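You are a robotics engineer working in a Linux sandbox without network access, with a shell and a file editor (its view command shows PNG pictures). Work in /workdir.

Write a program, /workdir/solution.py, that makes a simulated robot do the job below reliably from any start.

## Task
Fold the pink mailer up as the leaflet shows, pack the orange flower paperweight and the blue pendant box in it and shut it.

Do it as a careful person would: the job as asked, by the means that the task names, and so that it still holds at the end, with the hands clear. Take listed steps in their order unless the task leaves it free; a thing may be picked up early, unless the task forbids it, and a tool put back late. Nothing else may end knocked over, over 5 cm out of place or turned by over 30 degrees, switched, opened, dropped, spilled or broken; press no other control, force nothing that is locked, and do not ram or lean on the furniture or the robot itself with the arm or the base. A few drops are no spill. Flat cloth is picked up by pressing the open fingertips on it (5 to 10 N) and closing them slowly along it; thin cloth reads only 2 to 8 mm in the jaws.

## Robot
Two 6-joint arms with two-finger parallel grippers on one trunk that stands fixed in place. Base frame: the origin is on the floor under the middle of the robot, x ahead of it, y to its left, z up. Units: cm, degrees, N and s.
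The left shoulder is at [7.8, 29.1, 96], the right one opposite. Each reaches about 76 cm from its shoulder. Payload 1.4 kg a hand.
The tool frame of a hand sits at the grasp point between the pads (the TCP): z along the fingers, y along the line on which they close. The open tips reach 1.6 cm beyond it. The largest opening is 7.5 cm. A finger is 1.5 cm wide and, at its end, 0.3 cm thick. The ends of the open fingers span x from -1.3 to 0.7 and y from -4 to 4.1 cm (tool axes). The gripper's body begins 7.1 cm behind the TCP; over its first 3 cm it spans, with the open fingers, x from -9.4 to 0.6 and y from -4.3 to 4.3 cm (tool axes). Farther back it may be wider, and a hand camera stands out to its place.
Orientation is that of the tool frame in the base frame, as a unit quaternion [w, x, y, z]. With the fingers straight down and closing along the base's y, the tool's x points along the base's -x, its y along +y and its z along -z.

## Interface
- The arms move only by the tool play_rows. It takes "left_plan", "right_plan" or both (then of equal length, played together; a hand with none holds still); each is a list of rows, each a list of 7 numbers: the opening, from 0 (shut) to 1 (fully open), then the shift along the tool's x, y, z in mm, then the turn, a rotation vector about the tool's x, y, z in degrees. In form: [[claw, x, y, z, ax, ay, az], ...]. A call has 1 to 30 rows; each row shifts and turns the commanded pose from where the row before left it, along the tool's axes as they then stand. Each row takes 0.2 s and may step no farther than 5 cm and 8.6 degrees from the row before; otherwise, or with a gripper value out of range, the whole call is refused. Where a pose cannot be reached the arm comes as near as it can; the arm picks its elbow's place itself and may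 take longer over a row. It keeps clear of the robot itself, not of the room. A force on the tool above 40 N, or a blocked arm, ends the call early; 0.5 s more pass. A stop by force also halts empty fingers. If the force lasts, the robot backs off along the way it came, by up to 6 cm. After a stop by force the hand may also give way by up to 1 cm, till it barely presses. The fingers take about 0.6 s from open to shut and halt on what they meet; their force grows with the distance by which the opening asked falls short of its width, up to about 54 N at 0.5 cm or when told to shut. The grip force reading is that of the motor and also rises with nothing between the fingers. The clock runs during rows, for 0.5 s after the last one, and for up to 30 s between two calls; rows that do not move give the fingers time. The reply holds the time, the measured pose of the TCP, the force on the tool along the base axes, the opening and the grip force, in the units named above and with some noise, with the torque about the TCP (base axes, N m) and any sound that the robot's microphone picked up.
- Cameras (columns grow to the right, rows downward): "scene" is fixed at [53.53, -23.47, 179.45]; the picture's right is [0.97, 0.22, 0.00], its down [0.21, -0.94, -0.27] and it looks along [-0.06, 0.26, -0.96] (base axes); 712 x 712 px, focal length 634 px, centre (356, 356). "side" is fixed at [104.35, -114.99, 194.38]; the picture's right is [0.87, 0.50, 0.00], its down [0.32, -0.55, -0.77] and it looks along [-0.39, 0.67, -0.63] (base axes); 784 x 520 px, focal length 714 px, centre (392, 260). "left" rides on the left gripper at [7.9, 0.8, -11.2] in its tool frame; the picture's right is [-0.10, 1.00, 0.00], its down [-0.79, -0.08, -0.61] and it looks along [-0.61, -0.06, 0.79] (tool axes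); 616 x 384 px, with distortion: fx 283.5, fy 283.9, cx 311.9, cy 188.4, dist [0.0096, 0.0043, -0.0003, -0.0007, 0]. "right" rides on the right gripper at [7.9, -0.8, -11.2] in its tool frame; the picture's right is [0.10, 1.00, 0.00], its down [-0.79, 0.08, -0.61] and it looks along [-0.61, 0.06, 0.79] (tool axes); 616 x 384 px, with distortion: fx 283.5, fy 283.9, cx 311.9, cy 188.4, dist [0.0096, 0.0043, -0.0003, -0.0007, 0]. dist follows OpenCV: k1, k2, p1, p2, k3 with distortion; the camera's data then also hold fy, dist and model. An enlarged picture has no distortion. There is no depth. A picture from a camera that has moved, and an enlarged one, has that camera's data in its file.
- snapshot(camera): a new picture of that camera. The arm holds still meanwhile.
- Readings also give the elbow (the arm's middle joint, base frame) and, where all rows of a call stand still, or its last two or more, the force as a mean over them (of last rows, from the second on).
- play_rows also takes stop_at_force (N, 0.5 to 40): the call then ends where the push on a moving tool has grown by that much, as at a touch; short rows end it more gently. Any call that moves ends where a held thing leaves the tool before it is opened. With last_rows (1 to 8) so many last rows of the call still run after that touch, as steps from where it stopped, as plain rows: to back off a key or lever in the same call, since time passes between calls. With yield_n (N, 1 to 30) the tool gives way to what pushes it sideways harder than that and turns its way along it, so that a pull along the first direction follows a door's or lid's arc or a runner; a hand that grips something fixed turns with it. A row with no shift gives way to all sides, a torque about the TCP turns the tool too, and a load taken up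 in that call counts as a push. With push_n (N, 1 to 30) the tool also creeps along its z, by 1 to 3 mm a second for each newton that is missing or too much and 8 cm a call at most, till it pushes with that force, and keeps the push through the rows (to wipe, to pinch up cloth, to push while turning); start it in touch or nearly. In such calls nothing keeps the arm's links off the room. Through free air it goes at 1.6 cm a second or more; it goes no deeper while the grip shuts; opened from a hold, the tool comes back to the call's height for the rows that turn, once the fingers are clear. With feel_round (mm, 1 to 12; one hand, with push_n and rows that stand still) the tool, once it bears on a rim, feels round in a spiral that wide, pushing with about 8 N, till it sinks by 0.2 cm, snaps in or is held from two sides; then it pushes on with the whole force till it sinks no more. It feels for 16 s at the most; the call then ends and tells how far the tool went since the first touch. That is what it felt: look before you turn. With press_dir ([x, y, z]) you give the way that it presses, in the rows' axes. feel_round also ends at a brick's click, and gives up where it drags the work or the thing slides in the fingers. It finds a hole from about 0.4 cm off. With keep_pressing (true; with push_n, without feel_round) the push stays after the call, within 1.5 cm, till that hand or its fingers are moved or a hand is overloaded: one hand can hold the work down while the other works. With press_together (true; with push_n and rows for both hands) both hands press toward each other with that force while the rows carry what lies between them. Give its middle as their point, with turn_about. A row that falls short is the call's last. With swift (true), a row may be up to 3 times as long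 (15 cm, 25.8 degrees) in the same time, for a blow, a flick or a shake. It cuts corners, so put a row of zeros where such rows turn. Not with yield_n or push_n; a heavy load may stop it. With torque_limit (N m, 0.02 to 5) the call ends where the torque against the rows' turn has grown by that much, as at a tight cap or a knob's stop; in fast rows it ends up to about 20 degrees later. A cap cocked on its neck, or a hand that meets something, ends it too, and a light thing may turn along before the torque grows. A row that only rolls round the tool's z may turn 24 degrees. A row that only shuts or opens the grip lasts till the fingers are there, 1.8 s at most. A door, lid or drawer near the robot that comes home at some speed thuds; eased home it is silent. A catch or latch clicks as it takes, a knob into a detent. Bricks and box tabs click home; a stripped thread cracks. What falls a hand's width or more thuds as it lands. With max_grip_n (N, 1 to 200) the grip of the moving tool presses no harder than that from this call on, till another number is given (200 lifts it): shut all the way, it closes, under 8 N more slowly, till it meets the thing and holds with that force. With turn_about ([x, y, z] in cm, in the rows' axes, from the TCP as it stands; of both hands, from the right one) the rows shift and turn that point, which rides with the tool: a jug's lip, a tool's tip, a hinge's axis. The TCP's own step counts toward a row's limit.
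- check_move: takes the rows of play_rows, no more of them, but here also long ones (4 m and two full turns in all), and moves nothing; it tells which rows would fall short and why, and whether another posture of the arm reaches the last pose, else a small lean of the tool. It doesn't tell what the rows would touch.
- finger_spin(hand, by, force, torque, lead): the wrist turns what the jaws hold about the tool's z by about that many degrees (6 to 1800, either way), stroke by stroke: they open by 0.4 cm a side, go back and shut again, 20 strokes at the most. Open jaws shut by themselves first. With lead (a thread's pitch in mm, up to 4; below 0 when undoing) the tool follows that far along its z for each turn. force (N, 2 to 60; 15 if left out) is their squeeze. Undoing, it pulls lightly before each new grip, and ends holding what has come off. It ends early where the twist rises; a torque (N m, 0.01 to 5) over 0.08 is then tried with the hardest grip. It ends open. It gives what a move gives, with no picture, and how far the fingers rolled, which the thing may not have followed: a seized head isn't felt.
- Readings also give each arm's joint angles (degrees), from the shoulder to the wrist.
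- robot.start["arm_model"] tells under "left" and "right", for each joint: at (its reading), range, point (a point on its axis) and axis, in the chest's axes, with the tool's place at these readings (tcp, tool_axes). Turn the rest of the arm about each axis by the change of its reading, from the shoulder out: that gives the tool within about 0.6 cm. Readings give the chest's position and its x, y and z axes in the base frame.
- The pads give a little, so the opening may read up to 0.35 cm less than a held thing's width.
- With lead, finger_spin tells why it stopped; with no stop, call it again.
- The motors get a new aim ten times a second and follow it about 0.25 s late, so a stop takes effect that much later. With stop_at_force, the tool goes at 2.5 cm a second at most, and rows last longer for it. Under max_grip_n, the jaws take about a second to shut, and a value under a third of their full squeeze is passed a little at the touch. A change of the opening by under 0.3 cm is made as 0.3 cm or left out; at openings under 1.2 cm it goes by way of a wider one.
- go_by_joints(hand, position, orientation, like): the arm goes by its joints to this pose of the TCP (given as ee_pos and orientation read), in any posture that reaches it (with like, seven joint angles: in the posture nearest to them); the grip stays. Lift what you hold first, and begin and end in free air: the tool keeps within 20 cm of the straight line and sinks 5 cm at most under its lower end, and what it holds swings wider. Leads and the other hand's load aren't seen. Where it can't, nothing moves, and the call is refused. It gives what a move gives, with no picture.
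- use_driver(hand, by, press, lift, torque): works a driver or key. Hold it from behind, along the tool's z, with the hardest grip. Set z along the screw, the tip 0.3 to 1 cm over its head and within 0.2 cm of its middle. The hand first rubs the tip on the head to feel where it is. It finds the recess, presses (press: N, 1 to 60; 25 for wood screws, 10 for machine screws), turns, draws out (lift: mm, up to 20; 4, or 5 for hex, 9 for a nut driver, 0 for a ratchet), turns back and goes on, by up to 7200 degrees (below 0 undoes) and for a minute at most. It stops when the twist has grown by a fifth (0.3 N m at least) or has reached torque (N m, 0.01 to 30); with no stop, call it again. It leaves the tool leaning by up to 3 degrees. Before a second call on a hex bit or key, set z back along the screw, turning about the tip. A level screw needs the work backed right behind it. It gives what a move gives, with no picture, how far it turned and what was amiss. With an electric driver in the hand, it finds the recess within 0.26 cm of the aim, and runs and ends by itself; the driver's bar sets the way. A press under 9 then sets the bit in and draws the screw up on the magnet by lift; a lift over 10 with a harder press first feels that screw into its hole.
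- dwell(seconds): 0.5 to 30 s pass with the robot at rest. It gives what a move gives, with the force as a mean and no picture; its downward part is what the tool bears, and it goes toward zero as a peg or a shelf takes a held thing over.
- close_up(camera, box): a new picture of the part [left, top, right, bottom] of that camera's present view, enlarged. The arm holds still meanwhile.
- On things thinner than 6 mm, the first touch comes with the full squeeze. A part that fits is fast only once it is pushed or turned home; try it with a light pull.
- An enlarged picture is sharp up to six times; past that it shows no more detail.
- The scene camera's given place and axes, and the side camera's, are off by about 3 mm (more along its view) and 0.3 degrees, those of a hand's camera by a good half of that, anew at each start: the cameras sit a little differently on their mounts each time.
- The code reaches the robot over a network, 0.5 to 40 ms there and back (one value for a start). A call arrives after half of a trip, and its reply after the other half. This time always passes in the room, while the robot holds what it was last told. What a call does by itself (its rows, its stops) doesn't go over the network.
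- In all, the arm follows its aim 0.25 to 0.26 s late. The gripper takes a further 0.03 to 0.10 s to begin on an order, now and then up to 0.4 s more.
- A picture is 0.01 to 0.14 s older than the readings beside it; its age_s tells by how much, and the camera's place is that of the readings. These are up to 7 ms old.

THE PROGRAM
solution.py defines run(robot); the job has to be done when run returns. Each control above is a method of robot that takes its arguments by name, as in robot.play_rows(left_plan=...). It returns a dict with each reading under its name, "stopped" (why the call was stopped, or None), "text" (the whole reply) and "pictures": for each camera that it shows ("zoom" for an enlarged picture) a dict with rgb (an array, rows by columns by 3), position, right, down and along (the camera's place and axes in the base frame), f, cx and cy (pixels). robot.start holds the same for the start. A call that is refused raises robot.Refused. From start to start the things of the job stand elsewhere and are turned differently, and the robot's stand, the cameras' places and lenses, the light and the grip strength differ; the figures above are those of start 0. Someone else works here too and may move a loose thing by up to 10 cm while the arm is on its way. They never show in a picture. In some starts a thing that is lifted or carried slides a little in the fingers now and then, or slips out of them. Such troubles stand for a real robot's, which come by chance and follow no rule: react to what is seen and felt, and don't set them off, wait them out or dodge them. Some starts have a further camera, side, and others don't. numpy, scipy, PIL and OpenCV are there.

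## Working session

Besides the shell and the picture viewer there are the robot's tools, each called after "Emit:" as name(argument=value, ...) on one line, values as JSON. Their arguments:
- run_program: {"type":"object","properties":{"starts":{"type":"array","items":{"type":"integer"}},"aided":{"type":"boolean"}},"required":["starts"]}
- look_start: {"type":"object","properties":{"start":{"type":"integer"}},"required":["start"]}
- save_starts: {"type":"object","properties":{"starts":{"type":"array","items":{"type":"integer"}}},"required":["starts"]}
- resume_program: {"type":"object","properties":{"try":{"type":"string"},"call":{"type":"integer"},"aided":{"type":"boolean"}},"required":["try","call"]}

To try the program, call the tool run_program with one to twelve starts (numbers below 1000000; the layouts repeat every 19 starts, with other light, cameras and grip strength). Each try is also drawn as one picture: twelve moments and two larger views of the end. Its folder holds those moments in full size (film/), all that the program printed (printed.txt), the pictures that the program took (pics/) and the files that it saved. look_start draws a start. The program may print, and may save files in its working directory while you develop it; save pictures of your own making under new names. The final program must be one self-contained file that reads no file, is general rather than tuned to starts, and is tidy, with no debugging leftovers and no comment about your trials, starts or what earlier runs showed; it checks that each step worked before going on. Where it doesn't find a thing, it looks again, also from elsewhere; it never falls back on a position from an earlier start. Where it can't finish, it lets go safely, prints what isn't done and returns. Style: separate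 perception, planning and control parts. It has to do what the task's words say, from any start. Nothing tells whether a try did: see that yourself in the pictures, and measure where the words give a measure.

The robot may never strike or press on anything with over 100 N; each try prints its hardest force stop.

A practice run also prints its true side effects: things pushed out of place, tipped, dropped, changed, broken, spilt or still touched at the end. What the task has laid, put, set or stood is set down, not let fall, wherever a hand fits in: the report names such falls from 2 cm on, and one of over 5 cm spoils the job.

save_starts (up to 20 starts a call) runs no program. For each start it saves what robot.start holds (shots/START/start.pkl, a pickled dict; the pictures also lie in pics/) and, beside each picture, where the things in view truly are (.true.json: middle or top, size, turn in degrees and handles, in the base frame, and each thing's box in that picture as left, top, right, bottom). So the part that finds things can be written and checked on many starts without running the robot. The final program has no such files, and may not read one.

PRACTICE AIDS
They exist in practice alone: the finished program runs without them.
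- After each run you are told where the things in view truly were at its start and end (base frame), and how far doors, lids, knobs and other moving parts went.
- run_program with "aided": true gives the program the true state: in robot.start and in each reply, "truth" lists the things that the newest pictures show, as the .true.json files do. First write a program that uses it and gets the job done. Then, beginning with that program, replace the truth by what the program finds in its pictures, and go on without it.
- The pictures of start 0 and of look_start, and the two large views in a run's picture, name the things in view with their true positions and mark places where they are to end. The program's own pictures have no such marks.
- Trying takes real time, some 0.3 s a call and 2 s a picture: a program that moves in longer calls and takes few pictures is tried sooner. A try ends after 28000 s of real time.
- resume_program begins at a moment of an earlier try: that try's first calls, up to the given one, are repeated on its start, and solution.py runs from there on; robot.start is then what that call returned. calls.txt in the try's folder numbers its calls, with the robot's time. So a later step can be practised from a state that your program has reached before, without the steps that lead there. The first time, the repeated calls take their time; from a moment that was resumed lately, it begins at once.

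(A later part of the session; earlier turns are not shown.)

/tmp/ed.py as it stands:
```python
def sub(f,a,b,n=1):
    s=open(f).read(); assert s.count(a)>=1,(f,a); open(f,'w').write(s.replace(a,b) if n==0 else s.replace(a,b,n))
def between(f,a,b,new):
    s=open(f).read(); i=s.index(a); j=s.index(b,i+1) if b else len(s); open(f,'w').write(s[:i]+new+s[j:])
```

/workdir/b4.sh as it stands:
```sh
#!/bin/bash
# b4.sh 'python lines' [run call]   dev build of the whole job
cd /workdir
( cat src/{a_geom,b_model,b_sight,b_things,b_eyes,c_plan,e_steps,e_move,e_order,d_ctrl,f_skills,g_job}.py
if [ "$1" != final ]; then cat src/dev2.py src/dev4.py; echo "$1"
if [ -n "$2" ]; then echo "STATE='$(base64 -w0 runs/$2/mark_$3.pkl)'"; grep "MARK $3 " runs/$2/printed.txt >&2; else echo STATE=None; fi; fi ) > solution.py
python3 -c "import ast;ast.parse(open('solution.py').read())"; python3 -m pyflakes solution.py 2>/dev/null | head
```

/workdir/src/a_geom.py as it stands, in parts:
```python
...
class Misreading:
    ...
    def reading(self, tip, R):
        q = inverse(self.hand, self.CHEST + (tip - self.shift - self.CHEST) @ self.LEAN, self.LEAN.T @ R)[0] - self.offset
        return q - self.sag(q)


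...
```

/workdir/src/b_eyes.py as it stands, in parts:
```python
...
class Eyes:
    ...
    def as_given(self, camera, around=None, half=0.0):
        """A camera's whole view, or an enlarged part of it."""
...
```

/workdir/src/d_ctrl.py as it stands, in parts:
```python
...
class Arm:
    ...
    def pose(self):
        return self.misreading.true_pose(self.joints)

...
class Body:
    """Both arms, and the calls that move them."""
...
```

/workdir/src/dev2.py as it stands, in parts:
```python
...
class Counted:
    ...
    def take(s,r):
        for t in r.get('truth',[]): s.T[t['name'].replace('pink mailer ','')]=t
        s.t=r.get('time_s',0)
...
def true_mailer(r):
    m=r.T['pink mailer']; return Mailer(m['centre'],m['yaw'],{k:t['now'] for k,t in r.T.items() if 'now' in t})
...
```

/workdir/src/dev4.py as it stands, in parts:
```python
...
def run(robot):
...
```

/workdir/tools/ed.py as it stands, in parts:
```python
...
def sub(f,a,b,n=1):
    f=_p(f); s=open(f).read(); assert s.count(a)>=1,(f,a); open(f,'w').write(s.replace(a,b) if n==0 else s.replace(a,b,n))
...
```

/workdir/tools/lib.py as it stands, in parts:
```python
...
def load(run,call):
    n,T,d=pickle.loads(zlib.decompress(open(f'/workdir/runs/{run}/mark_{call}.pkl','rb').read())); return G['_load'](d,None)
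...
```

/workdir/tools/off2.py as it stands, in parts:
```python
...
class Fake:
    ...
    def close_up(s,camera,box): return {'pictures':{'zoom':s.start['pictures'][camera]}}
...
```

```bash
cd /workdir && cat src/g_job.py src/dev2.py src/dev4.py
```

```text
# ============================================================================ the job


class Job:
    """Looks, chooses the next step, has it done, and looks again."""

    def __init__(self, robot):
        self.hands = Hands(robot)
        self.eyes, self.scene = self.hands.eyes, None
        self.board, self.items, self.packed = None, {}, False

    @property
    def mailer(self):
        return self.scene.mailer

    def stages(self):
        return [
            ("find the things", self.get_ready),
            ("free the blank", self.free_blank),
            ("fold up the front wall", lambda: self.work_through(front_wall_step)),
            ("fold up the back wall", lambda: self.work_through(back_wall_step)),
            ("fold in the ears", lambda: self.work_through(ear_step)),
            ("roll in the sides", lambda: self.work_through(lambda folds, tries: side_step(folds, tries, self.hands.locked))),
            ("pack the paperweight and the pendant box", self.pack),
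            ("fold in the lid's wings", lambda: self.work_through(wing_step)),
            ("tuck the lid in", lambda: self.work_through(lid_step)),
        ]

    # ---------------------------------------------------------------- looking

    def level(self, point):
        """The height of what would carry an item at a place."""
        on_board = self.board and self.board.block().distance(np.r_[point[:2], TABLE]) < 0.3
        return TABLE + (BOARD_HEIGHT if on_board else CARD if self.in_tray(point) else 0)

    def in_tray(self, point):
        return (np.abs((point - self.mailer.origin) @ self.mailer.axes)[:2] < [WALL_U, HALF_DEPTH]).all()

    def note_item(self, item):
        if item and (not self.scene.table or self.scene.table.distance(item.foot) < 0):
            self.items[item.name] = item
            self.scene.things[item.name] = item.block()
            return item
        return None

    def note_loose_things(self, view):
        """Takes in whatever a view from above shows of the leaflet, the board and the items."""
        if leaflet := find_leaflet(view, self.mailer):
            self.scene.things["leaflet"] = leaflet
        self.board = find_board(view, self.board)
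        if self.board:
            self.scene.things["board"] = self.board.block()
        for name in SEATS:
            self.note_item(find_item(view, name, self.level))

    def note_furniture(self, view):
        leaflet = find_leaflet(view, self.mailer)
        if leaflet:
            corner, axes = find_table(view, leaflet, self.mailer.origin)
            self.scene.things.update(leaflet=leaflet, wall=Block((-TABLE_WIDTH - 30, -10, 0), (-TABLE_WIDTH, 80, 120), corner, axes))
            self.scene.table = Block((-TABLE_WIDTH, 0, -99), (0, 60, 99), corner, axes)

    def views_from_above(self):
        """Views of the whole table, with the arms at rest and then swung either way."""
        for swing in (0, -35, 30):
            for hand in SIDE:
                self.hands.travel(self.scene, hand, Pose(*forward(hand, REST + [swing, 0, 0, 0, 0, 0]), FULL_GAP))
            yield self.eyes.view("scene")

    def views_of(self, point):
        """Ever more views of a place, and then of the whole table."""
        yield self.eyes.view("scene", point, 16)
        for hand in SIDE:
            plan = plan_viewpoint(self.scene, hand, point, 30)
            if plan.cost < FAIR:
                self.hands.travel(self.scene, hand, plan.poses[0])
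                view = self.eyes.view(hand)
                self.hands.rest(self.scene)
                yield view
        yield from self.views_from_above()

    def locate(self, name, near):
        """Looks for an item till it is seen."""
        for view in self.views_of(near):
            if self.note_item(find_item(view, name, self.level)):
                self.hands.rest(self.scene)
                return self.items[name]
        raise Stuck(f"the {name} isn't to be seen")

    def survey(self):
        """Finds everything from above."""
        for view in self.views_from_above():
            self.scene.mailer = fit_place(view, search_mailer(view, self.mailer, range(-180, 180, 4)))
            self.note_furniture(view)
            self.note_loose_things(view)
            if self.scene.table and self.board and len(self.items) == len(SEATS) and agreement(view, self.mailer, 0.5)[0] > 0.4:
                return
        if not self.scene.table:
            raise Stuck("the table and the leaflet aren't to be seen")

    def calibrate(self):
        """Looks at the flat blank with each hand's camera in several postures, and learns where the hands truly are."""
        for _ in range(3):
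            self.hands.rest(self.scene)
            self.scene.mailer = self.find_mailer(self.eyes.view_of(self.mailer))[0]
            shots = [("scene", self.eyes.as_given("scene", self.mailer.at(0, 6), 27))]
            for hand in SIDE:
                for pose in plan_tour(self.scene, hand):
                    self.hands.travel(self.scene, hand, pose)
                    self.hands.wait(0.5)
                    shots.append((hand, self.eyes.as_given(hand)))
                self.hands.rest(self.scene)
            if self.eyes.in_place(self.mailer) and np.median(self.eyes.calibrate(self.mailer, shots)) > 0.6:
                self.scene.misreadings = {hand: arm.misreading for hand, arm in self.hands.arms.items()}
                return
        raise Stuck("the hands' cameras don't agree on where the mailer lies")

    def get_ready(self):
        self.scene = Scene(Mailer((40, 0), -90), {})
        self.survey()
        self.calibrate()
        self.look()

    def find_mailer(self, view):
        """The mailer's place as a view from above shows it, and that view; a new one if it has been moved out of it."""
        mailer = fit_place(view, self.mailer)
        if agreement(view, mailer)[0] > 0.6:
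            return mailer, view
        whole = self.eyes.view("scene")
        found = fit_place(whole, search_mailer(whole, self.mailer, range(-100, 101, 4)))
        again = self.eyes.view_of(found)
        return max((mailer, view), (fit_place(again, found), again), key=lambda pair: agreement(pair[1], pair[0])[0])

    def look(self, doubtful=()):
        """Takes the arms out of the way and sees how the mailer lies and is folded, and where the items are."""
        self.hands.rest(self.scene)
        mailer, above = self.find_mailer(self.eyes.view_of(self.mailer))
        self.scene.mailer = fit_mailer(above, [self.eyes.view_of(mailer, hand) for hand in SIDE], mailer, doubtful)
        if not self.packed:
            self.note_loose_things(self.eyes.view("scene"))

    # ---------------------------------------------------------------- folding

    def free_blank(self):
        """Slides the blank from under the leaflet's stand, if that rests on it."""
        for _ in range(4):
            if self.scene.things["leaflet"].distance(rim_points(self.mailer, slice(None))[0] + 0.5 * Z).min() > 0.3:
                return
            self.attempt(Step("pull the blank from under the leaflet", plan_pull_out, "pull_out", {}, None))

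    def move_mailer(self, goal):
        """Takes the mailer toward a place, leg by leg, as long as that gets it nearer."""
        setbacks = 0
        while (left := stride(self.mailer.place, goal)) > 2 and setbacks < 3:
            plan = plan_move(self.scene, goal)
            if plan.cost > RISKY:
                return
            (self.hands.drag if plan.hold_poses else self.hands.shift)(self.scene, plan)
            self.scene.mailer = self.mailer.put(plan.end)
            self.look()
            setbacks += stride(self.mailer.place, goal) > left - 1

    def make_room(self, planner, favourite, elsewhere=False):
        """A plan for a step, for which the mailer is first moved if it has to be, or if the step keeps failing where it is."""
        plan = planner(self.scene)
        for again in (False, True):
            if favourite is not None and (plan.cost > (FAIR if again else EASY) or elsewhere and not again):
                self.move_mailer(find_place(self.scene, planner, favourite, elsewhere and not again))
                plan = planner(self.scene)
        if plan.cost > RISKY:
            raise Stuck("the arms can't get at it")
        return plan

    def attempt(self, step, elsewhere=False):
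        try:
            plan = self.make_room(step.planner, step.place, elsewhere)
            getattr(self.hands, step.skill)(self.scene, plan)
            self.scene.mailer = self.mailer.folded(step.folds)
        except Stuck as trouble:
            print(f"Trying to {step.name}: {trouble}")
            self.hands.release()
        self.look(step.folds)

    def work_through(self, next_step):
        """Takes steps, each chosen by the folds as they are seen, till none is left."""
        tries = Counter()
        while step := next_step(self.mailer.folds, tries):
            if tries[step.name] == 6:
                raise Stuck(f"failed to {step.name}")
            self.hands.wary = tries[step.name] < 3
            self.attempt(step, tries[step.name] in (2, 4))
            tries[step.name] += 1

    # ---------------------------------------------------------------- packing

    def is_packed(self, item):
        return all(self.in_tray(corner) for corner in item.corners())

    def next_carry(self, loose):
        """The plan that brings an item into the tray, or first to a place from which that is easier."""
        def planner(scene):
            plan = cheapest(plan_packing(scene, item) for item in loose)
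            return plan if plan.cost < EASY else cheapest([plan, plan_parking(scene, plan.item)])

        return self.make_room(planner, TRAY_PLACE)

    def pack(self):
        """Carries the items into the tray till both are seen lying in it."""
        places = {name: self.items[name].foot if name in self.items else self.mailer.origin for name in SEATS}
        for attempt in range(12):
            items = [self.locate(name, place) for name, place in places.items()]
            places = {item.name: item.foot for item in items}
            loose = [item for item in items if not self.is_packed(item)]
            if not loose:
                self.packed = True
                for name in SEATS:
                    del self.scene.things[name]
                return
            self.hands.wary = attempt < 8
            try:
                plan = self.next_carry(loose)
                self.hands.carry(self.scene, plan, self.level)
                places[plan.item.name] = plan.foot
                del self.scene.things[plan.item.name]
            except Stuck as trouble:
                print(f"Trying to pack: {trouble}")
                self.hands.release()
            self.look()
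        raise Stuck("failed to pack " + " and ".join(item.name for item in loose))


def run(robot):
    job = Job(robot)
    stages = job.stages()
    for done, (_, stage) in enumerate(stages):
        try:
            stage()
        except Stuck as trouble:
            job.hands.release()
            job.hands.rest(job.scene)
            print(f"Stopped: {trouble}. Not done: " + "; ".join(name for name, _ in stages[done:]) + ".")
            return
    print("The mailer is folded, packed and shut.")

import base64, zlib, pickle, sys, io
np.set_printoptions(precision=2,suppress=True,linewidth=200)
class Counted:
    def __init__(s,robot,n=0,T=None): s.robot=robot; s.n=n; s.start=robot.start; s.Refused=robot.Refused; s.T=T or {}; s.take(robot.start); s.t=0
    def take(s,r):
        for t in r.get('truth',[]): s.T[t['name'].replace('pink mailer ','')]=t
        s.t=r.get('time_s',0)
    def __getattr__(s,name):
        def call(**kw):
            s.n+=1; r=getattr(s.robot,name)(**kw); s.take(r)
            if name in('play_rows','dwell','go_by_joints'):
                ex=[l[:200] for l in r['text'].split('\n') if not l.startswith(('left_','right_','chest','time_s','left joints','right joints','stops so far'))]
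                if ex: print('TEXT',s.n,ex)
            return r
        return call
class Pk(pickle.Pickler):
    def persistent_id(s,o): return 'robot' if isinstance(o,Counted) else None
    def reducer_override(s,o):
        if isinstance(o,np.ndarray) and o.size>30000: return np.zeros,(o.shape,o.dtype)
        if type(o).__name__ in globals() and type(o) is globals()[type(o).__name__] and hasattr(o,'__dict__') and type(o).__module__==Pk.__module__: return getattr,(Ref(type(o).__name__),'obj'),o.__dict__
        return NotImplemented
class Ref:
    def __init__(s,n): s.n=n
def _dump(o):
    class P(Pk):
        def persistent_id(s,o): return 'robot' if isinstance(o,Counted) else ('new',o.n) if isinstance(o,Ref) else None
    f=io.BytesIO(); P(f).dump(o); return f.getvalue()
def _load(data,robot):
    class H: pass
    class U(pickle.Unpickler):
        def persistent_load(s,k):
            if k=='robot': return robot
            h=H(); h.obj=object.__new__(globals()[k[1]]); return h
    return U(io.BytesIO(data)).load()
def mark(job,name):
    r=job.body.robot; job.body.reading=None
    open(f'mark_{name}.pkl','wb').write(zlib.compress(pickle.dumps((r.n,r.T,_dump(job))))); print('MARK',name,'call',r.n,'t',r.t)
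def restore(robot):
    n,T,d=pickle.loads(zlib.decompress(base64.b64decode(STATE))); return _load(d,Counted(robot,n,T))
def true_mailer(r):
    m=r.T['pink mailer']; return Mailer(m['centre'],m['yaw'],{k:t['now'] for k,t in r.T.items() if 'now' in t})
SHORT=lambda k:''.join(w[0].upper() for w in k.split())
def short(f): return ' '.join(f'{SHORT(k)}={v:.0f}' for k,v in f.items() if abs(v)>.9)

import time as _time
def mark(job,name):
    r=job.hands.robot
    open(f'mark_{r.n}.pkl','wb').write(zlib.compress(pickle.dumps((r.n,r.T,_dump(job))))); print('MARK',r.n,name,'stage',job.at,'t',r.t,'real %.0f'%(_time.time()-T0))
T0=_time.time()
class Enough(Exception): pass
class DevJob(Job):
    def look(s,doubtful=()):
        t0=_time.process_time(); Job.look(s,doubtful); m=s.mailer; T=s.hands.robot.T
        print('LOOK',m.place,short(m.folds),'cpu %.1f'%(_time.process_time()-t0))
        if 'pink mailer' in T:
            t=true_mailer(s.hands.robot); print('TRUE',t.place,short(t.folds),'| err',m.place-t.place,short({k:m.folds[k]-v for k,v in t.folds.items() if abs(m.folds[k]-v)>3}))
        mark(s,'')
        s.looks=getattr(s,'looks',0)+1
        if s.looks>=LOOKS: raise Enough
    def make_room(s,planner,fav,e=False):
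        p=Job.make_room(s,planner,fav,e); print('  plan',p.hand,round(p.cost)); return p
    def move_mailer(s,goal): print('  move to',goal); Job.move_mailer(s,goal)
    def attempt(s,step,e=False): print('STEP',step.name,'call',s.hands.robot.n); Job.attempt(s,step,e)
def spy(cls,name,show):
    f=getattr(cls,name) if not isinstance(cls,dict) else cls[name]
    def g(*a,**k):
        t=_time.process_time(); r=f(*a,**k); print('  ',name,show(a,r),'cpu %.1f'%(_time.process_time()-t)); return r
    cls.__setitem__(name,g) if isinstance(cls,dict) else setattr(cls,name,g)
spy(Eyes,'calibrate',lambda a,r:(np.array(r),a[0].errors,[np.r_[m.misreading.offset,m.misreading.shift] for m in a[0].arms.values()]))
spy(globals(),'plan_move',lambda a,r:(r.end,r.hand,round(r.cost,1),[(p[1].tip-a[0].mailer.origin)@a[0].mailer.axes for p in(r.poses,r.hold_poses) if p]))
#lambda a,r:(a[1][-1],round(r.cost,1),[(p[1].tip-a[0].mailer.origin)@a[0].mailer.axes for p in(r.poses,r.hold_poses) if p]))
#lambda a,r:(a[1][-1],r.hand,round(r.cost,1)))
spy(globals(),'find_place',lambda a,r:r)
def _inp(self,mailer):
    view=self.view_of(mailer); seen=fit_place(view,mailer); print('   in_place',seen.place-mailer.place,'%.2f %d'%agreement(view,seen)); self.view_of=lambda m:view
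    r=_inp0(self,mailer); del self.view_of; return r
_inp0=Eyes.in_place; Eyes.in_place=_inp
LOOKS,UNTIL,FROM=999,99,None
def prepare(job): pass
def run(robot):
    if STATE: job=restore(robot); job.looks=0
    else: job=DevJob(Counted(robot)); job.at=0
    if FROM is not None: job.at=FROM
    try:
        prepare(job)
        for k,(name,stage) in enumerate(job.stages()):
            if job.at<=k<=UNTIL: job.at=k; print('STAGE',name); stage()
    except Stuck as e: print('STUCK',e); job.hands.release()
    except Enough: pass
def touch_test(job):
    H=job.hands; m=job.mailer
    for hand in SIDE:
        for lean in (0,35):
            p=m.at(0,8,CARD); lk=lambda R:((angle_between(-R[...,2],Z)-lean)/6)**2
            plan=plan_alone(job.scene,hand,[Station(on_face(p,Z,2.5),lk,touching=tuple(PANELS)),Station(on_face(p,Z),lk,touching=tuple(PANELS),steady=50)])
            if plan.cost>FAIR: continue
            H.travel(job.scene,hand,plan.poses[0]); a=H.arms[hand]; low=plan.poses[1]; H.move(hand,[low.but(.5*Z)]*2,step=.8); H.trim(hand); z=[]
            for f in (3,6): H.move(hand,[low.but(load=-f*Z)]*3,step=.4); z.append(a.tip[2]-low.tip[2])
            print('TOUCH',hand,angle_between(-low.R[:,2],Z).round(),np.array(z),(a.tip-low.tip)[:2]); H.move(hand,[low,plan.poses[0]])
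        H.rest(job.scene)
def with_touch(job):
    g=job.get_ready
    job.stages=lambda:[('ready',lambda:(g(),touch_test(job),job.__dict__.pop('stages')))]+DevJob.stages(job)[1:]
```

```bash
cd /workdir && cat tools/ed.py tools/lib.py tools/off2.py tools/dry.py && ls runs | tail -12
```

```text
def _p(f): return f if '/' in f or '.' in f else f'/workdir/src/{f}.py'
def sub(f,a,b,n=1):
    f=_p(f); s=open(f).read(); assert s.count(a)>=1,(f,a); open(f,'w').write(s.replace(a,b) if n==0 else s.replace(a,b,n))
def between(f,a,b,new):
    f=_p(f); s=open(f).read(); i=s.index(a); j=s.index(b,i+1) if b else len(s); open(f,'w').write(s[:i]+new+s[j:])
"""from lib import * : library without the experiment"""
import sys,types,json,pickle,glob,os,time,re
mod=types.ModuleType('sol'); sys.modules['sol']=mod; G=mod.__dict__
for f in 'a_geom b_model b_sight b_things b_eyes c_plan e_steps e_move e_order d_ctrl f_skills g_job dev2'.split():
    p=f'/workdir/src/{f}.py'
    if os.path.exists(p): exec(compile(open(p).read(),p,'exec'),G)
globals().update({k:v for k,v in G.items() if not k.startswith('__')})
def pic(path):
    d=json.load(open(path[:-4]+'.json')); d['rgb']=cv2.imread(path)[...,::-1].copy(); return d
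def draw(path,view,m,size=712):
    im=cv2.imread(path); k=size/im.shape[1]; im=cv2.resize(im,None,fx=k,fy=k); e=Edges(m,view,.3)
    for p,w in zip(view.project(rim_points(m,e.which)[0]),e.matches): cv2.circle(im,tuple(np.int32(np.round(p*k*4))),4,(0,255,0) if w>.5 else (255,0,0),-1,cv2.LINE_AA,2)
    return im
def sheet(ims,cols,out='/workdir/pics/m.png'):
    H=max(i.shape[0] for i in ims);W=max(i.shape[1] for i in ims); o=np.zeros((H*((len(ims)-1)//cols+1),W*cols,3),np.uint8)
    for k,i in enumerate(ims): o[k//cols*H:,k%cols*W:][:i.shape[0],:i.shape[1]]=i
    cv2.imwrite(out,o)
def marked(run,name):
    n,T,_=pickle.loads(zlib.decompress(open(f'/workdir/runs/{run}/mark_{name}.pkl','rb').read())); m=T['pink mailer']
    return Mailer(m['centre'],m['yaw'],{k:t['now'] for k,t in T.items() if 'now' in t})
G['DevJob']=Job
def load(run,call):
    n,T,d=pickle.loads(zlib.decompress(open(f'/workdir/runs/{run}/mark_{call}.pkl','rb').read())); return G['_load'](d,None)
def marks(run): return sorted(int(re.findall(r'mark_(\d+)',f)[0]) for f in glob.glob(f'/workdir/runs/{run}/mark_*'))
"""offline: solution.py with a kinematic robot that shows the start pictures (catches typos only)"""
import pickle,sys,numpy as np,time,os,types
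os.chdir('/tmp'); mod=types.ModuleType('sol'); sys.modules['sol']=mod; G=mod.__dict__
exec(compile(open('/workdir/solution.py').read(),'solution.py','exec'),G)
from scipy.spatial.transform import Rotation as Ro
class Fake:
    Refused=RuntimeError
    def __init__(s,n): s.start=pickle.load(open(f'/workdir/shots/{n}/start.pkl','rb')); s.r=dict(s.start)
    def play_rows(s,**kw):
        for h in('left','right'):
            if h+'_plan' in kw:
                assert 0<len(kw[h+'_plan'])<=30
                p=np.array(s.r[h+'_ee_pos'],float); R=Ro.from_quat(np.roll(s.r[h+'_orientation'],-1))
                for row in kw[h+'_plan']:
                    assert np.linalg.norm(row[1:4])<=50 and np.linalg.norm(row[4:])<=8.6
                    p=p+R.apply(row[1:4])/10; R=R*Ro.from_rotvec(row[4:],degrees=True)
                s.r.update({h+'_ee_pos':p,h+'_orientation':np.roll(R.as_quat(),1),h+'_finger_gap':max(row[0]*7.5,.3)})
        return s.r
    def dwell(s,seconds): return s.r
    def snapshot(s,camera): return s.start
    def close_up(s,camera,box): return {'pictures':{'zoom':s.start['pictures'][camera]}}
if __name__=='__main__':
    t=time.time(); G['run'](Fake(sys.argv[1] if sys.argv[1:] else 9)); print('cpu',round(time.time()-t,1))
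"""planning-only run: dry.py layouts..."""
import os; os.environ['OMP_NUM_THREADS']=os.environ['OPENBLAS_NUM_THREADS']='1'
import sys; sys.path.insert(0,'/workdir/tools')
from lib import *
import io,contextlib,traceback
L=pickle.load(open('/workdir/pics/layouts.pkl','rb'))
src=open('/workdir/tools/off2.py').read(); exec(src[src.index('from scipy'):src.index('if __name__')])
def scene_of(s):
    o,yaw,b,leaf,(corner,axes),items=L[s]; lb=Block((0,0,0),(1,1,1)); lb.__dict__.update(leaf)
    sc=Scene(Mailer(o,yaw),dict(leaflet=lb,wall=Block((-TABLE_WIDTH-30,-10,0),(-TABLE_WIDTH,80,120),corner,axes),board=Thing('board',*b).block()),Block((-TABLE_WIDTH,0,-99),(0,60,99),corner,axes))
    its={k:Thing(k,*v) for k,v in items.items()}; sc.things.update({k:v.block() for k,v in its.items()}); return sc,Thing('board',*b),its
class Dry(Job):
    def get_ready(s): s.scene,s.board,s.items=scene_of(s.n); s.eyes.in_place=lambda m:True; s.hands.rest(s.scene)
    def look(s,doubtful=()):
        s.hands.rest(s.scene)
        if not s.packed:
            for i in s.items.values(): s.note_item(i)
        if any(np.abs(a.aim_joints-REST).max()>1 for a in s.hands.arms.values()): print('   NOT AT REST')
    def locate(s,name,near): return s.items[name]
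    def move_mailer(s,goal):
        a=s.mailer; Job.move_mailer(s,goal); print('   moved',a.place,'->',s.mailer.place,'goal',goal)
        for k,i in s.items.items():
            if np.linalg.norm(i.foot-a.origin)<6 and not s.packed: s.note_item(Thing(k,s.mailer.at(*((i.foot-a.origin)@a.axes)),i.yaw+s.mailer.yaw-a.yaw))
    def attempt(s,step,e=False): s.name=step.name; Job.attempt(s,step,e)
    def make_room(s,planner,fav,e=False):
        t=time.process_time()
        try: p=Job.make_room(s,planner,fav,e)
        except Stuck: pickle.dump((s.mailer.place,s.mailer.folds),open(f'/tmp/stuck_{s.n}.pkl','wb')); raise KeyError('cannot '+s.name)
        pass; print(' ',getattr(getattr(p,'item',0),'name',s.name),p.hand,round(p.cost),'!!' if p.cost>FAIR else '','cpu %.0f'%(time.process_time()-t)); return p
def one(n):
    out=open(f'/tmp/dry_{n}.txt','w',buffering=1)
    with contextlib.redirect_stdout(out):
        t=time.process_time(); r=Fake(n); job=Dry(r); job.n=n; job.name=''; H=job.hands
        read=Arm.read
        def carry(scene,plan,level):
            above,take,over,put=plan.poses; hand=plan.hand; H.travel(scene,hand,above); H.arms[hand].gap=plan.width; H.travel(plan.others,hand,over.but(gap=0),plan.cargo); H.set_down(hand,put)
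            T=put.R@take.R.T@plan.item.axes; job.note_item(Thing(plan.item.name,plan.foot,np.degrees(np.arctan2(T[1,0],T[0,0])))); print('   carried to',plan.foot,'lean',angle_between(-take.R[:,2],Z).round())
        H.carry=carry
        po=H.pull_out
        def pull_out(sc,p): po(sc,p); job.scene.mailer=job.mailer.put(p.end); print('   pulled to',p.end)
        H.pull_out=pull_out
        fs=H.fold_side
        def fold_side(sc,p): fs(sc,p); H.locked.add(p.hand)
        H.fold_side=fold_side; H.push_along=lambda hand,poses,*a:H.move(hand,poses); H.steer=lambda hand,poses,*a,**k:H.move(hand,poses)
        for name,stage in job.stages():
            if 'pack' in name and os.environ.get('NOPACK'): job.packed=True; [job.scene.things.pop(k) for k in SEATS]; continue
            try: stage()
            except Stuck as e: print('STUCK',name,e); break
            except KeyError as e: print('CANNOT',name,e); continue
            except Exception: traceback.print_exc(file=out); break
        print('END',n,'cpu %.0f'%(time.process_time()-t))
if __name__=='__main__':
    import multiprocessing as mp
    with mp.Pool(2) as p: p.map(one,[int(a) for a in sys.argv[1:]] or range(19),1)
081_start14
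081_start9
082_start18
082_start3
082_start9
083_start0
083_start14
083_start15
083_start2
083_start5
083_start7
084_start9
```

```bash
cd /workdir && cat src/dev3.py | head -40; ls runs/083_start2 | head -40; ls runs/083_start2/pics | wc -l; head -30 runs/083_start2/calls.txt | cut -c1-200
```

```text
class Lab: pass
def proj(p,P):
    d=np.asarray(P,float)-p['position']; z=d@p['along']
    return np.stack([p['cx']+p['f']*(d@p['right'])/z,p['cy']+p.get('fy',p['f'])*(d@p['down'])/z],-1)
class Dev:
    @property
    def m(s): return s.scene.mailer
    @property
    def r(s): return s.body.robot
    def zoom(s,cam,P,half):
        c=dict(s.cams[cam])
        if cam in SIDE:
            tip,R=s.body.arms[cam].pose; y=SIDE[cam]
            c.update(position=tip+R@(np.array([7.9,.8*y,-11.2])-TIP),right=R@[-.1*y,1,0],down=R@[-.79,-.08*y,-.61],along=R@[-.61,-.06*y,.79])
        u=proj(c,P); r=half*c['f']/((np.asarray(P)-c['position'])@c['along']); H,W=c['rgb'].shape[:2]
        return s.r.close_up(camera=cam,box=[int(max(0,u[0]-r)),int(max(0,u[1]-r)),int(min(W,u[0]+r)),int(min(H,u[1]+r))])['pictures']['zoom']
    def sync(s,tag='',P=(0,3,3),half=22,cam='scene'):
        s.zoom(cam,s.m.at(*P),half); t=true_mailer(s.r); print(tag,'| moved',((t.origin-s.m.origin)@s.m.axes)[:2],t.yaw-s.m.yaw,'tilt',s.r.T['pink mailer']['tilt'],short(t.folds)); return t
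    def look(s,tag=''): s.scene.mailer=s.sync(tag)
    def loc(s,h): return (s.body.arms[h].tip-s.m.origin)@s.m.axes
    def descr(s,poses):
        out=[]
        for p in poses:
            f=-p.R[:,2]@s.m.axes; x=p.R[:,0]@s.m.axes; out.append(f'{angle_between(f,Z):.0f}@{np.degrees(np.arctan2(f[1],f[0])):.0f}/x{np.degrees(np.arctan2(x[1],x[0])):.0f}')
        return ' '.join(out)
    def plan(s,f,*a,limit=90):
        p=f(s.scene,*a); print(f.__name__,a if f is not plan_shift else '',p.hand,round(p.cost,1),s.descr(p.poses[::3]),'|',s.descr(p.hold_poses[-1:]) if p.hold else ''); assert p.cost<limit; return p
    def end(s,tag,folds):
        s.scene.mailer=s.m.folded(folds)
        for h in SIDE:
            if np.abs(s.body.arms[h].aim_joints-REST).max()>1: s.body.rest(s.scene,h)
        s.look(tag); mark(s,tag)
    def lift(s,panel,roll=40): s.body.lift_edge(s.scene,s.plan(plan_lift_edge,panel,roll),roll); s.end('L'+SHORT(panel),{panel:16})
    def sweep(s,f,*a,**k): p=s.plan(f,*a,**k); s.body.sweep(s.scene,p); s.end(SHORT(p.panel),{p.panel:.6*a[-1]})
    def shift(s,xy,yaw):
        g=Mailer(xy,yaw,s.m.folds); s.body.shift(s.scene,s.plan(plan_shift,g)); s.scene.mailer=g; s.end('S',{})
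    def back(s,ear,top): s.body.turn_by_ear(s.scene,s.plan(plan_back_wall,ear,top)); s.end('K%d'%top,{BACK:.58*top,ear:28})
    def side(s,side,limit=120):
        p=s.plan(plan_side,side,limit=limit); b=s.body; O,T,I=side_flap(side); b.take_hold(s.scene,p); s.scene.mailer=s.m.folded({BACK:87}); s.sync('held')
calls.txt
film
film.png
mark_101.pkl
mark_133.pkl
mark_149.pkl
mark_155.pkl
mark_171.pkl
mark_183.pkl
mark_195.pkl
mark_216.pkl
mark_235.pkl
mark_247.pkl
mark_268.pkl
mark_55.pkl
pics
printed.txt
solution.py
168
1 2.5 s play_rows
2 4.9 s play_rows
3 4.9 s snapshot
4 5.8 s close_up
5 6.0 s close_up
6 10.5 s play_rows
7 11.5 s dwell
8 11.5 s snapshot
9 15.3 s play_rows
10 16.3 s dwell
11 16.4 s snapshot
12 20.0 s play_rows
13 21.0 s dwell
14 21.0 s snapshot
15 22.8 s play_rows
16 23.8 s dwell
17 23.8 s snapshot
18 27.7 s play_rows
19 28.7 s dwell
20 28.7 s snapshot
21 31.1 s play_rows
22 32.1 s dwell
23 32.1 s snapshot
24 35.3 s play_rows
25 36.3 s dwell
26 36.4 s snapshot
27 40.2 s play_rows
28 44.8 s play_rows
29 45.8 s dwell
30 45.8 s snapshot
```

```bash
cd /workdir && python3 - <<'EOF'
import sys; sys.path.insert(0,'tools')
from ed import *
sub('dev2',"""            s.n+=1; r=getattr(s.robot,name)(**kw); s.take(r)
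""","""            s.n+=1; s.kw={k:(len(v) if k.endswith('plan') else v) for k,v in kw.items()}; r=getattr(s.robot,name)(**kw); s.take(r)
""")
sub('dev2',"s.take(robot.start); s.t=0","s.take(robot.start); s.t=0; s.kw={}")
sub('dev4',"LOOKS,UNTIL,FROM=999,99,None","""TRACE=()
_note=Body.note
def _logged(s,reading):
    _note(s,reading); r=s.robot; n,kw=r.n,r.kw
    if not hasattr(r,'T'): return reading
    f=sys._getframe(1); chain=[]; m=None
    while f:
        chain.append(f.f_code.co_name)
        if isinstance(f.f_locals.get('self'),Job) and f.f_locals['self'].scene: m=f.f_locals['self'].mailer
        f=f.f_back
    chain=[c for c in chain[::-1] if hasattr(Hands,c) and c not in('play','move')]
    true=None
    if set(chain)&set(TRACE) and 'travel' not in chain:
        s.eyes.as_given(TRACE_CAM,m.at(0,4,3),20 if TRACE_CAM=='scene' else 0) if TRACE_CAM in s.eyes.lenses else r.close_up(camera='side',box=side_box(r,m))
        if 'pink mailer' in r.T: t=true_mailer(r); true=(t.place,t.folds,r.T['pink mailer'].get('tilt'))
    rec=dict(n=n,t=r.t,kw=kw,chain=chain,place=m and m.place,true=true,text=[l[:160] for l in reading['text'].split('\\n') if not l.startswith(('left_','right_','chest','time_s','left joints','right joints','stops so far'))],
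        arms={h:dict(tip=a.tip,R=a.pose[1],aim=a.aim.tip,aimR=a.aim.R,load=a.aim.load,agap=a.aim.gap,gap=a.gap,grip=a.grip,force=a.force,q=a.read_joints) for h,a in s.arms.items()})
    with open('log.pkl','ab') as out: pickle.dump(rec,out)
    return reading
Body.note=_logged
TRACE_CAM='scene'
def side_box(r,m):
    p=SIDE_CAM; d=m.at(0,3,3)-p['position']; z=d@p['along']; u=np.array([p['cx']+p['f']*(d@p['right'])/z,p['cy']+p['f']*(d@p['down'])/z]); k=20*p['f']/z
    return [int(x) for x in (*(u-k),*(u+k))]
LOOKS,UNTIL,FROM=999,99,None""")
sub('dev4',"def run(robot):\n","def run(robot):\n    global SIDE_CAM; SIDE_CAM=robot.start.get('pictures',{}).get('side')\n")
sub('dev4',"    if FROM is not None: job.at=FROM\n","""    if FROM is not None: job.at=FROM
    if SIDE_CAM is None: SIDE_CAM=getattr(job,'side_cam',None)
    if SIDE_CAM: job.side_cam={k:v for k,v in SIDE_CAM.items() if k!='rgb'}
""")
open('tools/log.py','w').write('''"""log.py RUN a b [hand]: the calls a..b of a run"""
import sys,pickle,numpy as np
def records(run):
    out=[]
    with open(f'/workdir/runs/{run}/log.pkl','rb') as f:
        try:
            while True: out.append(pickle.load(f))
        except EOFError: return out
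F=lambda v,d=1:','.join(f'{x:.{d}f}' for x in v)
def show(run,a,b,hands=None):
    S=lambda k:''.join(w[0].upper() for w in k.split())
    for r in records(run):
        if not a<=r['n']<=b: continue
        p=r['place']; c,s=np.cos(np.radians(p[2])),np.sin(np.radians(p[2])); A=np.array([[c,-s,0],[s,c,0],[0,0,1]]); o=np.r_[p[:2],74]
        line=f"{r['n']} {'>'.join(r['chain'][-2:])}"
        if 'travel' not in r['chain']:
            for h,x in r['arms'].items():
                if (h+'_plan' in r['kw'] and not hands) or (hands and h[0] in hands):
                    line+=f" |{h[0].upper()} {F((x['tip']-o)@A)} lag {F((x['aim']-x['tip'])@A)} ld {F(x['load'][:3]@A,0)} f {F(-x['force']@A,0)} g {x['gap']:.2f}/{x['grip']:.0f}"
        if r['true']: line+=' || '+F(np.r_[(np.r_[r['true'][0][:2],74]-o)@A,0][:2])+f",{r['true'][0][2]-p[2]:.0f} t{r['true'][2] or 0:.0f} "+' '.join(f'{S(k)}={v:.0f}' for k,v in r['true'][1].items() if abs(v-last.get(k,0))>1.5 and not last.update({k:v}))
        print(line,*r['text'])
last={}
if __name__=='__main__': show(sys.argv[1],int(sys.argv[2]),int(sys.argv[3]),*sys.argv[4:])
''')
sub('tools/off2.py',"    def dwell(","""    def go_by_joints(s,hand,position,orientation): s.r.update({hand+'_ee_pos':np.array(position),hand+'_orientation':np.array(orientation)}); return s.r
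    def dwell(""")
EOF
./b4.sh 'UNTIL=2' && timeout 400 python3 tools/off2.py 9 2>&1 | tail -30 | cut -c1-220
```

```text
MARK 127  stage 2 t 0.0 real 61
  plan left 15
   in_place [-0.01  0.01 -0.01] 0.77 493
LOOK [ 41.58  21.45 -85.55] FW=-1 TF=1 RFE=-1 ROW=-2 RWT=2 RIW=2 LFE=5 cpu 5.0
MARK 143  stage 2 t 0.0 real 67
STEP raise the edge of the front wall call 143
  plan left 15
LOOK [ 41.58  21.44 -85.56] FW=-1 TF=1 ROW=-2 RWT=2 RIW=2 LFE=5 cpu 4.7
MARK 158  stage 2 t 0.0 real 72
STEP raise the edge of the front wall call 158
   find_place [ 40  12 -78] cpu 0.2
  move to [ 40  12 -78]
   plan_move (array([ 40.,  12., -78.]), 'left', np.float64(6.9), [array([-17. ,   0. ,   0.3]), array([17.  , -0.  ,  0.35])]) cpu 3.1
LOOK [ 41.58  21.45 -85.55] FW=-1 TF=1 RFE=-1 ROW=-2 RWT=2 RIW=2 LFE=6 cpu 4.5
MARK 170  stage 2 t 0.0 real 80
   plan_move (array([ 40.,  12., -78.]), 'left', np.float64(6.9), [array([-17. ,   0. ,   0.3]), array([17.  , -0.  ,  0.35])]) cpu 3.2
LOOK [ 41.58  21.45 -85.55] FW=-1 TF=1 RFE=-1 ROW=-2 RWT=2 RIW=2 LFE=6 cpu 4.6
MARK 182  stage 2 t 0.0 real 88
   plan_move (array([ 40.,  12., -78.]), 'left', np.float64(6.9), [array([-17. ,   0. ,   0.3]), array([17.  , -0.  ,  0.35])]) cpu 3.2
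LOOK [ 41.58  21.45 -85.56] FW=-1 TF=1 RFE=-1 ROW=-2 RWT=2 RIW=2 LFE=6 LLW=1 cpu 4.6
MARK 194  stage 2 t 0.0 real 96
  plan left 15
LOOK [ 41.58  21.45 -85.55] FW=-1 TF=1 RFE=-1 ROW=-2 RWT=2 RIW=2 LFE=6 cpu 5.0
MARK 209  stage 2 t 0.0 real 101
STEP raise the edge of the front wall call 209
  plan left 15
LOOK [ 41.58  21.44 -85.55] FW=-1 TF=1 ROW=-2 RWT=2 RIW=2 LFE=7 cpu 5.0
MARK 224  stage 2 t 0.0 real 107
STUCK failed to raise the edge of the front wall
cpu 106.7
```

```bash
cd /workdir && (NOPACK=1 timeout 560 python3 tools/dry.py 9 5 7 15; for n in 9 5 7 15; do echo "== $n"; cat /tmp/dry_$n.txt | cut -c1-150; done)
```

```text
== 9
  raise the edge of the front wall left 16  cpu 0
  fold up the front wall right 31  cpu 6
  raise the edge of the left back ear left 1  cpu 0
   moved [ 41.85  21.46 -85.66] -> [ 42.  12. -62.] goal [ 42  12 -62]
  fold up the back wall left 49  cpu 7
  raise the edge of the left inner wall left 4  cpu 0
  raise the edge of the right inner wall right 13  cpu 0
  fold in the left front ear left 16  cpu 2
  fold in the right front ear right 5  cpu 1
  fold in the left back ear left 32  cpu 2
   moved [ 42.  12. -62.] -> [ 43.  14. -82.] goal [ 43  14 -82]
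  fold in the right back ear right 42  cpu 6
   moved [ 43.  14. -82.] -> [ 43.  20. -82.] goal [ 43  20 -82]
  roll in the right side right 41  cpu 2
   moved [ 43.  20. -82.] -> [ 43.  14. -82.] goal [ 43  14 -82]
  roll in the left side left 47  cpu 2
  bend the left lid wing left 10  cpu 0
  fold in the left lid wing left 9  cpu 0
  bend the right lid wing right 32  cpu 0
  fold in the right lid wing right 33  cpu 0
  bend the tuck flap right 36  cpu 0
  fold in the tuck flap left 5  cpu 0
  shut the lid left 0  cpu 0
END 9 cpu 37
== 5
  pull the blank from under the leaflet left 1  cpu 0
   pulled to [  29.16   20.48 -127.38]
  raise the edge of the front wall left 8  cpu 0
   moved [  29.16   20.48 -127.38] -> [ 32.  15. -46.] goal [ 32  15 -46]
  fold up the front wall right 44  cpu 27
  raise the edge of the left back ear left 2  cpu 0
   moved [ 32.  15. -46.] -> [ 30.  18. -94.] goal [ 30  18 -94]
   moved [ 30.  18. -94.] -> [ 30.  18. -94.] goal [ 30  18 -94]
CANNOT fold up the back wall 'cannot fold up the back wall'
  raise the edge of the left inner wall left 0  cpu 0
  raise the edge of the right inner wall left 2  cpu 0
   moved [ 30.  18. -94.] -> [ 33.  26. -50.] goal [ 33  26 -50]
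   moved [ 33.  26. -50.] -> [ 33.  26. -50.] goal [ 33  26 -50]
CANNOT fold in the ears 'cannot fold in the left front ear'
   moved [ 33.  26. -50.] -> [ 31.  20. -58.] goal [ 31  20 -58]
   moved [ 31.  20. -58.] -> [ 31.  20. -58.] goal [ 31  20 -58]
CANNOT roll in the sides 'cannot roll in the right side'
   moved [ 31.  20. -58.] -> [ 32.  15. -48.] goal [ 32  15 -48]
   moved [ 32.  15. -48.] -> [ 32.  15. -48.] goal [ 32  15 -48]
CANNOT fold in the lid's wings 'cannot bend the left lid wing'
   moved [ 32.  15. -48.] -> [ 32.  15. -48.] goal [ 32  15 -48]
   moved [ 32.  15. -48.] -> [ 32.  15. -48.] goal [ 32  15 -48]
CANNOT tuck the lid in 'cannot bend the tuck flap'
END 5 cpu 85
== 7
  pull the blank from under the leaflet right 7  cpu 1
   pulled to [  43.8    21.34 -104.73]
   moved [  43.8    21.34 -104.73] -> [ 40.  18. -78.] goal [ 40  18 -78]
  raise the edge of the front wall left 9  cpu 4
  fold up the front wall right 40  cpu 6
  raise the edge of the left back ear left 1  cpu 0
   moved [ 40.  18. -78.] -> [ 44.  12. -46.] goal [ 44  12 -46]
  fold up the back wall left 46  cpu 8
  raise the edge of the left inner wall left 8  cpu 0
  raise the edge of the right inner wall right 26  cpu 0
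   moved [ 44.  12. -46.] -> [ 43.  17. -82.] goal [ 43  17 -82]
  fold in the left front ear left 18  cpu 6
  fold in the right front ear right 6  cpu 1
  fold in the left back ear left 26  cpu 2
   moved [ 43.  17. -82.] -> [ 43.  17. -82.] goal [ 43  17 -82]
  fold in the right back ear right 49  cpu 8
   moved [ 43.  17. -82.] -> [ 43.  23. -82.] goal [ 43  23 -82]
  roll in the right side right 43  cpu 2
   moved [ 43.  23. -82.] -> [ 43.  14. -82.] goal [ 43  14 -82]
  roll in the left side left 47  cpu 1
  bend the left lid wing left 10  cpu 0
  fold in the left lid wing left 9  cpu 0
  bend the right lid wing right 32  cpu 0
  fold in the right lid wing right 33  cpu 0
  bend the tuck flap right 36  cpu 0
  fold in the tuck flap left 5  cpu 0
  shut the lid left 0  cpu 0
END 7 cpu 50
== 15
  raise the edge of the front wall left 1  cpu 0
  fold up the front wall right 30  cpu 7
   moved [ 30.56  13.02 -17.87] -> [ 26.  15. -86.] goal [ 26  15 -86]
  raise the edge of the left back ear left 1  cpu 8
   moved [ 26.  15. -86.] -> [  26.   18. -102.] goal [  26   18 -102]
   moved [  26.   18. -102.] -> [  26.   18. -102.] goal [  26   18 -102]
CANNOT fold up the back wall 'cannot fold up the back wall'
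  raise the edge of the left inner wall left 1  cpu 0
  raise the edge of the right inner wall left 7  cpu 0
   moved [  26.   18. -102.] -> [  26.   18. -102.] goal [  26.   18. -102.]
   moved [  26.   18. -102.] -> [  26.   18. -102.] goal [  26.   18. -102.]
CANNOT fold in the ears 'cannot fold in the left front ear'
   moved [  26.   18. -102.] -> [  26.   18. -102.] goal [  26.   18. -102.]
   moved [  26.   18. -102.] -> [  26.   18. -102.] goal [  26.   18. -102.]
CANNOT roll in the sides 'cannot roll in the right side'
   moved [  26.   18. -102.] -> [  26.   18. -102.] goal [  26.   18. -102.]
   moved [  26.   18. -102.] -> [  26.   18. -102.] goal [  26.   18. -102.]
CANNOT fold in the lid's wings 'cannot bend the left lid wing'
   moved [  26.   18. -102.] -> [  26.   18. -102.] goal [  26.   18. -102.]
   moved [  26.   18. -102.] -> [  26.   18. -102.] goal [  26.   18. -102.]
CANNOT tuck the lid in 'cannot bend the tuck flap'
END 15 cpu 27
```

```bash
cd /workdir && ./b4.sh 'prepare=with_touch'
```

```text
(no output)
```

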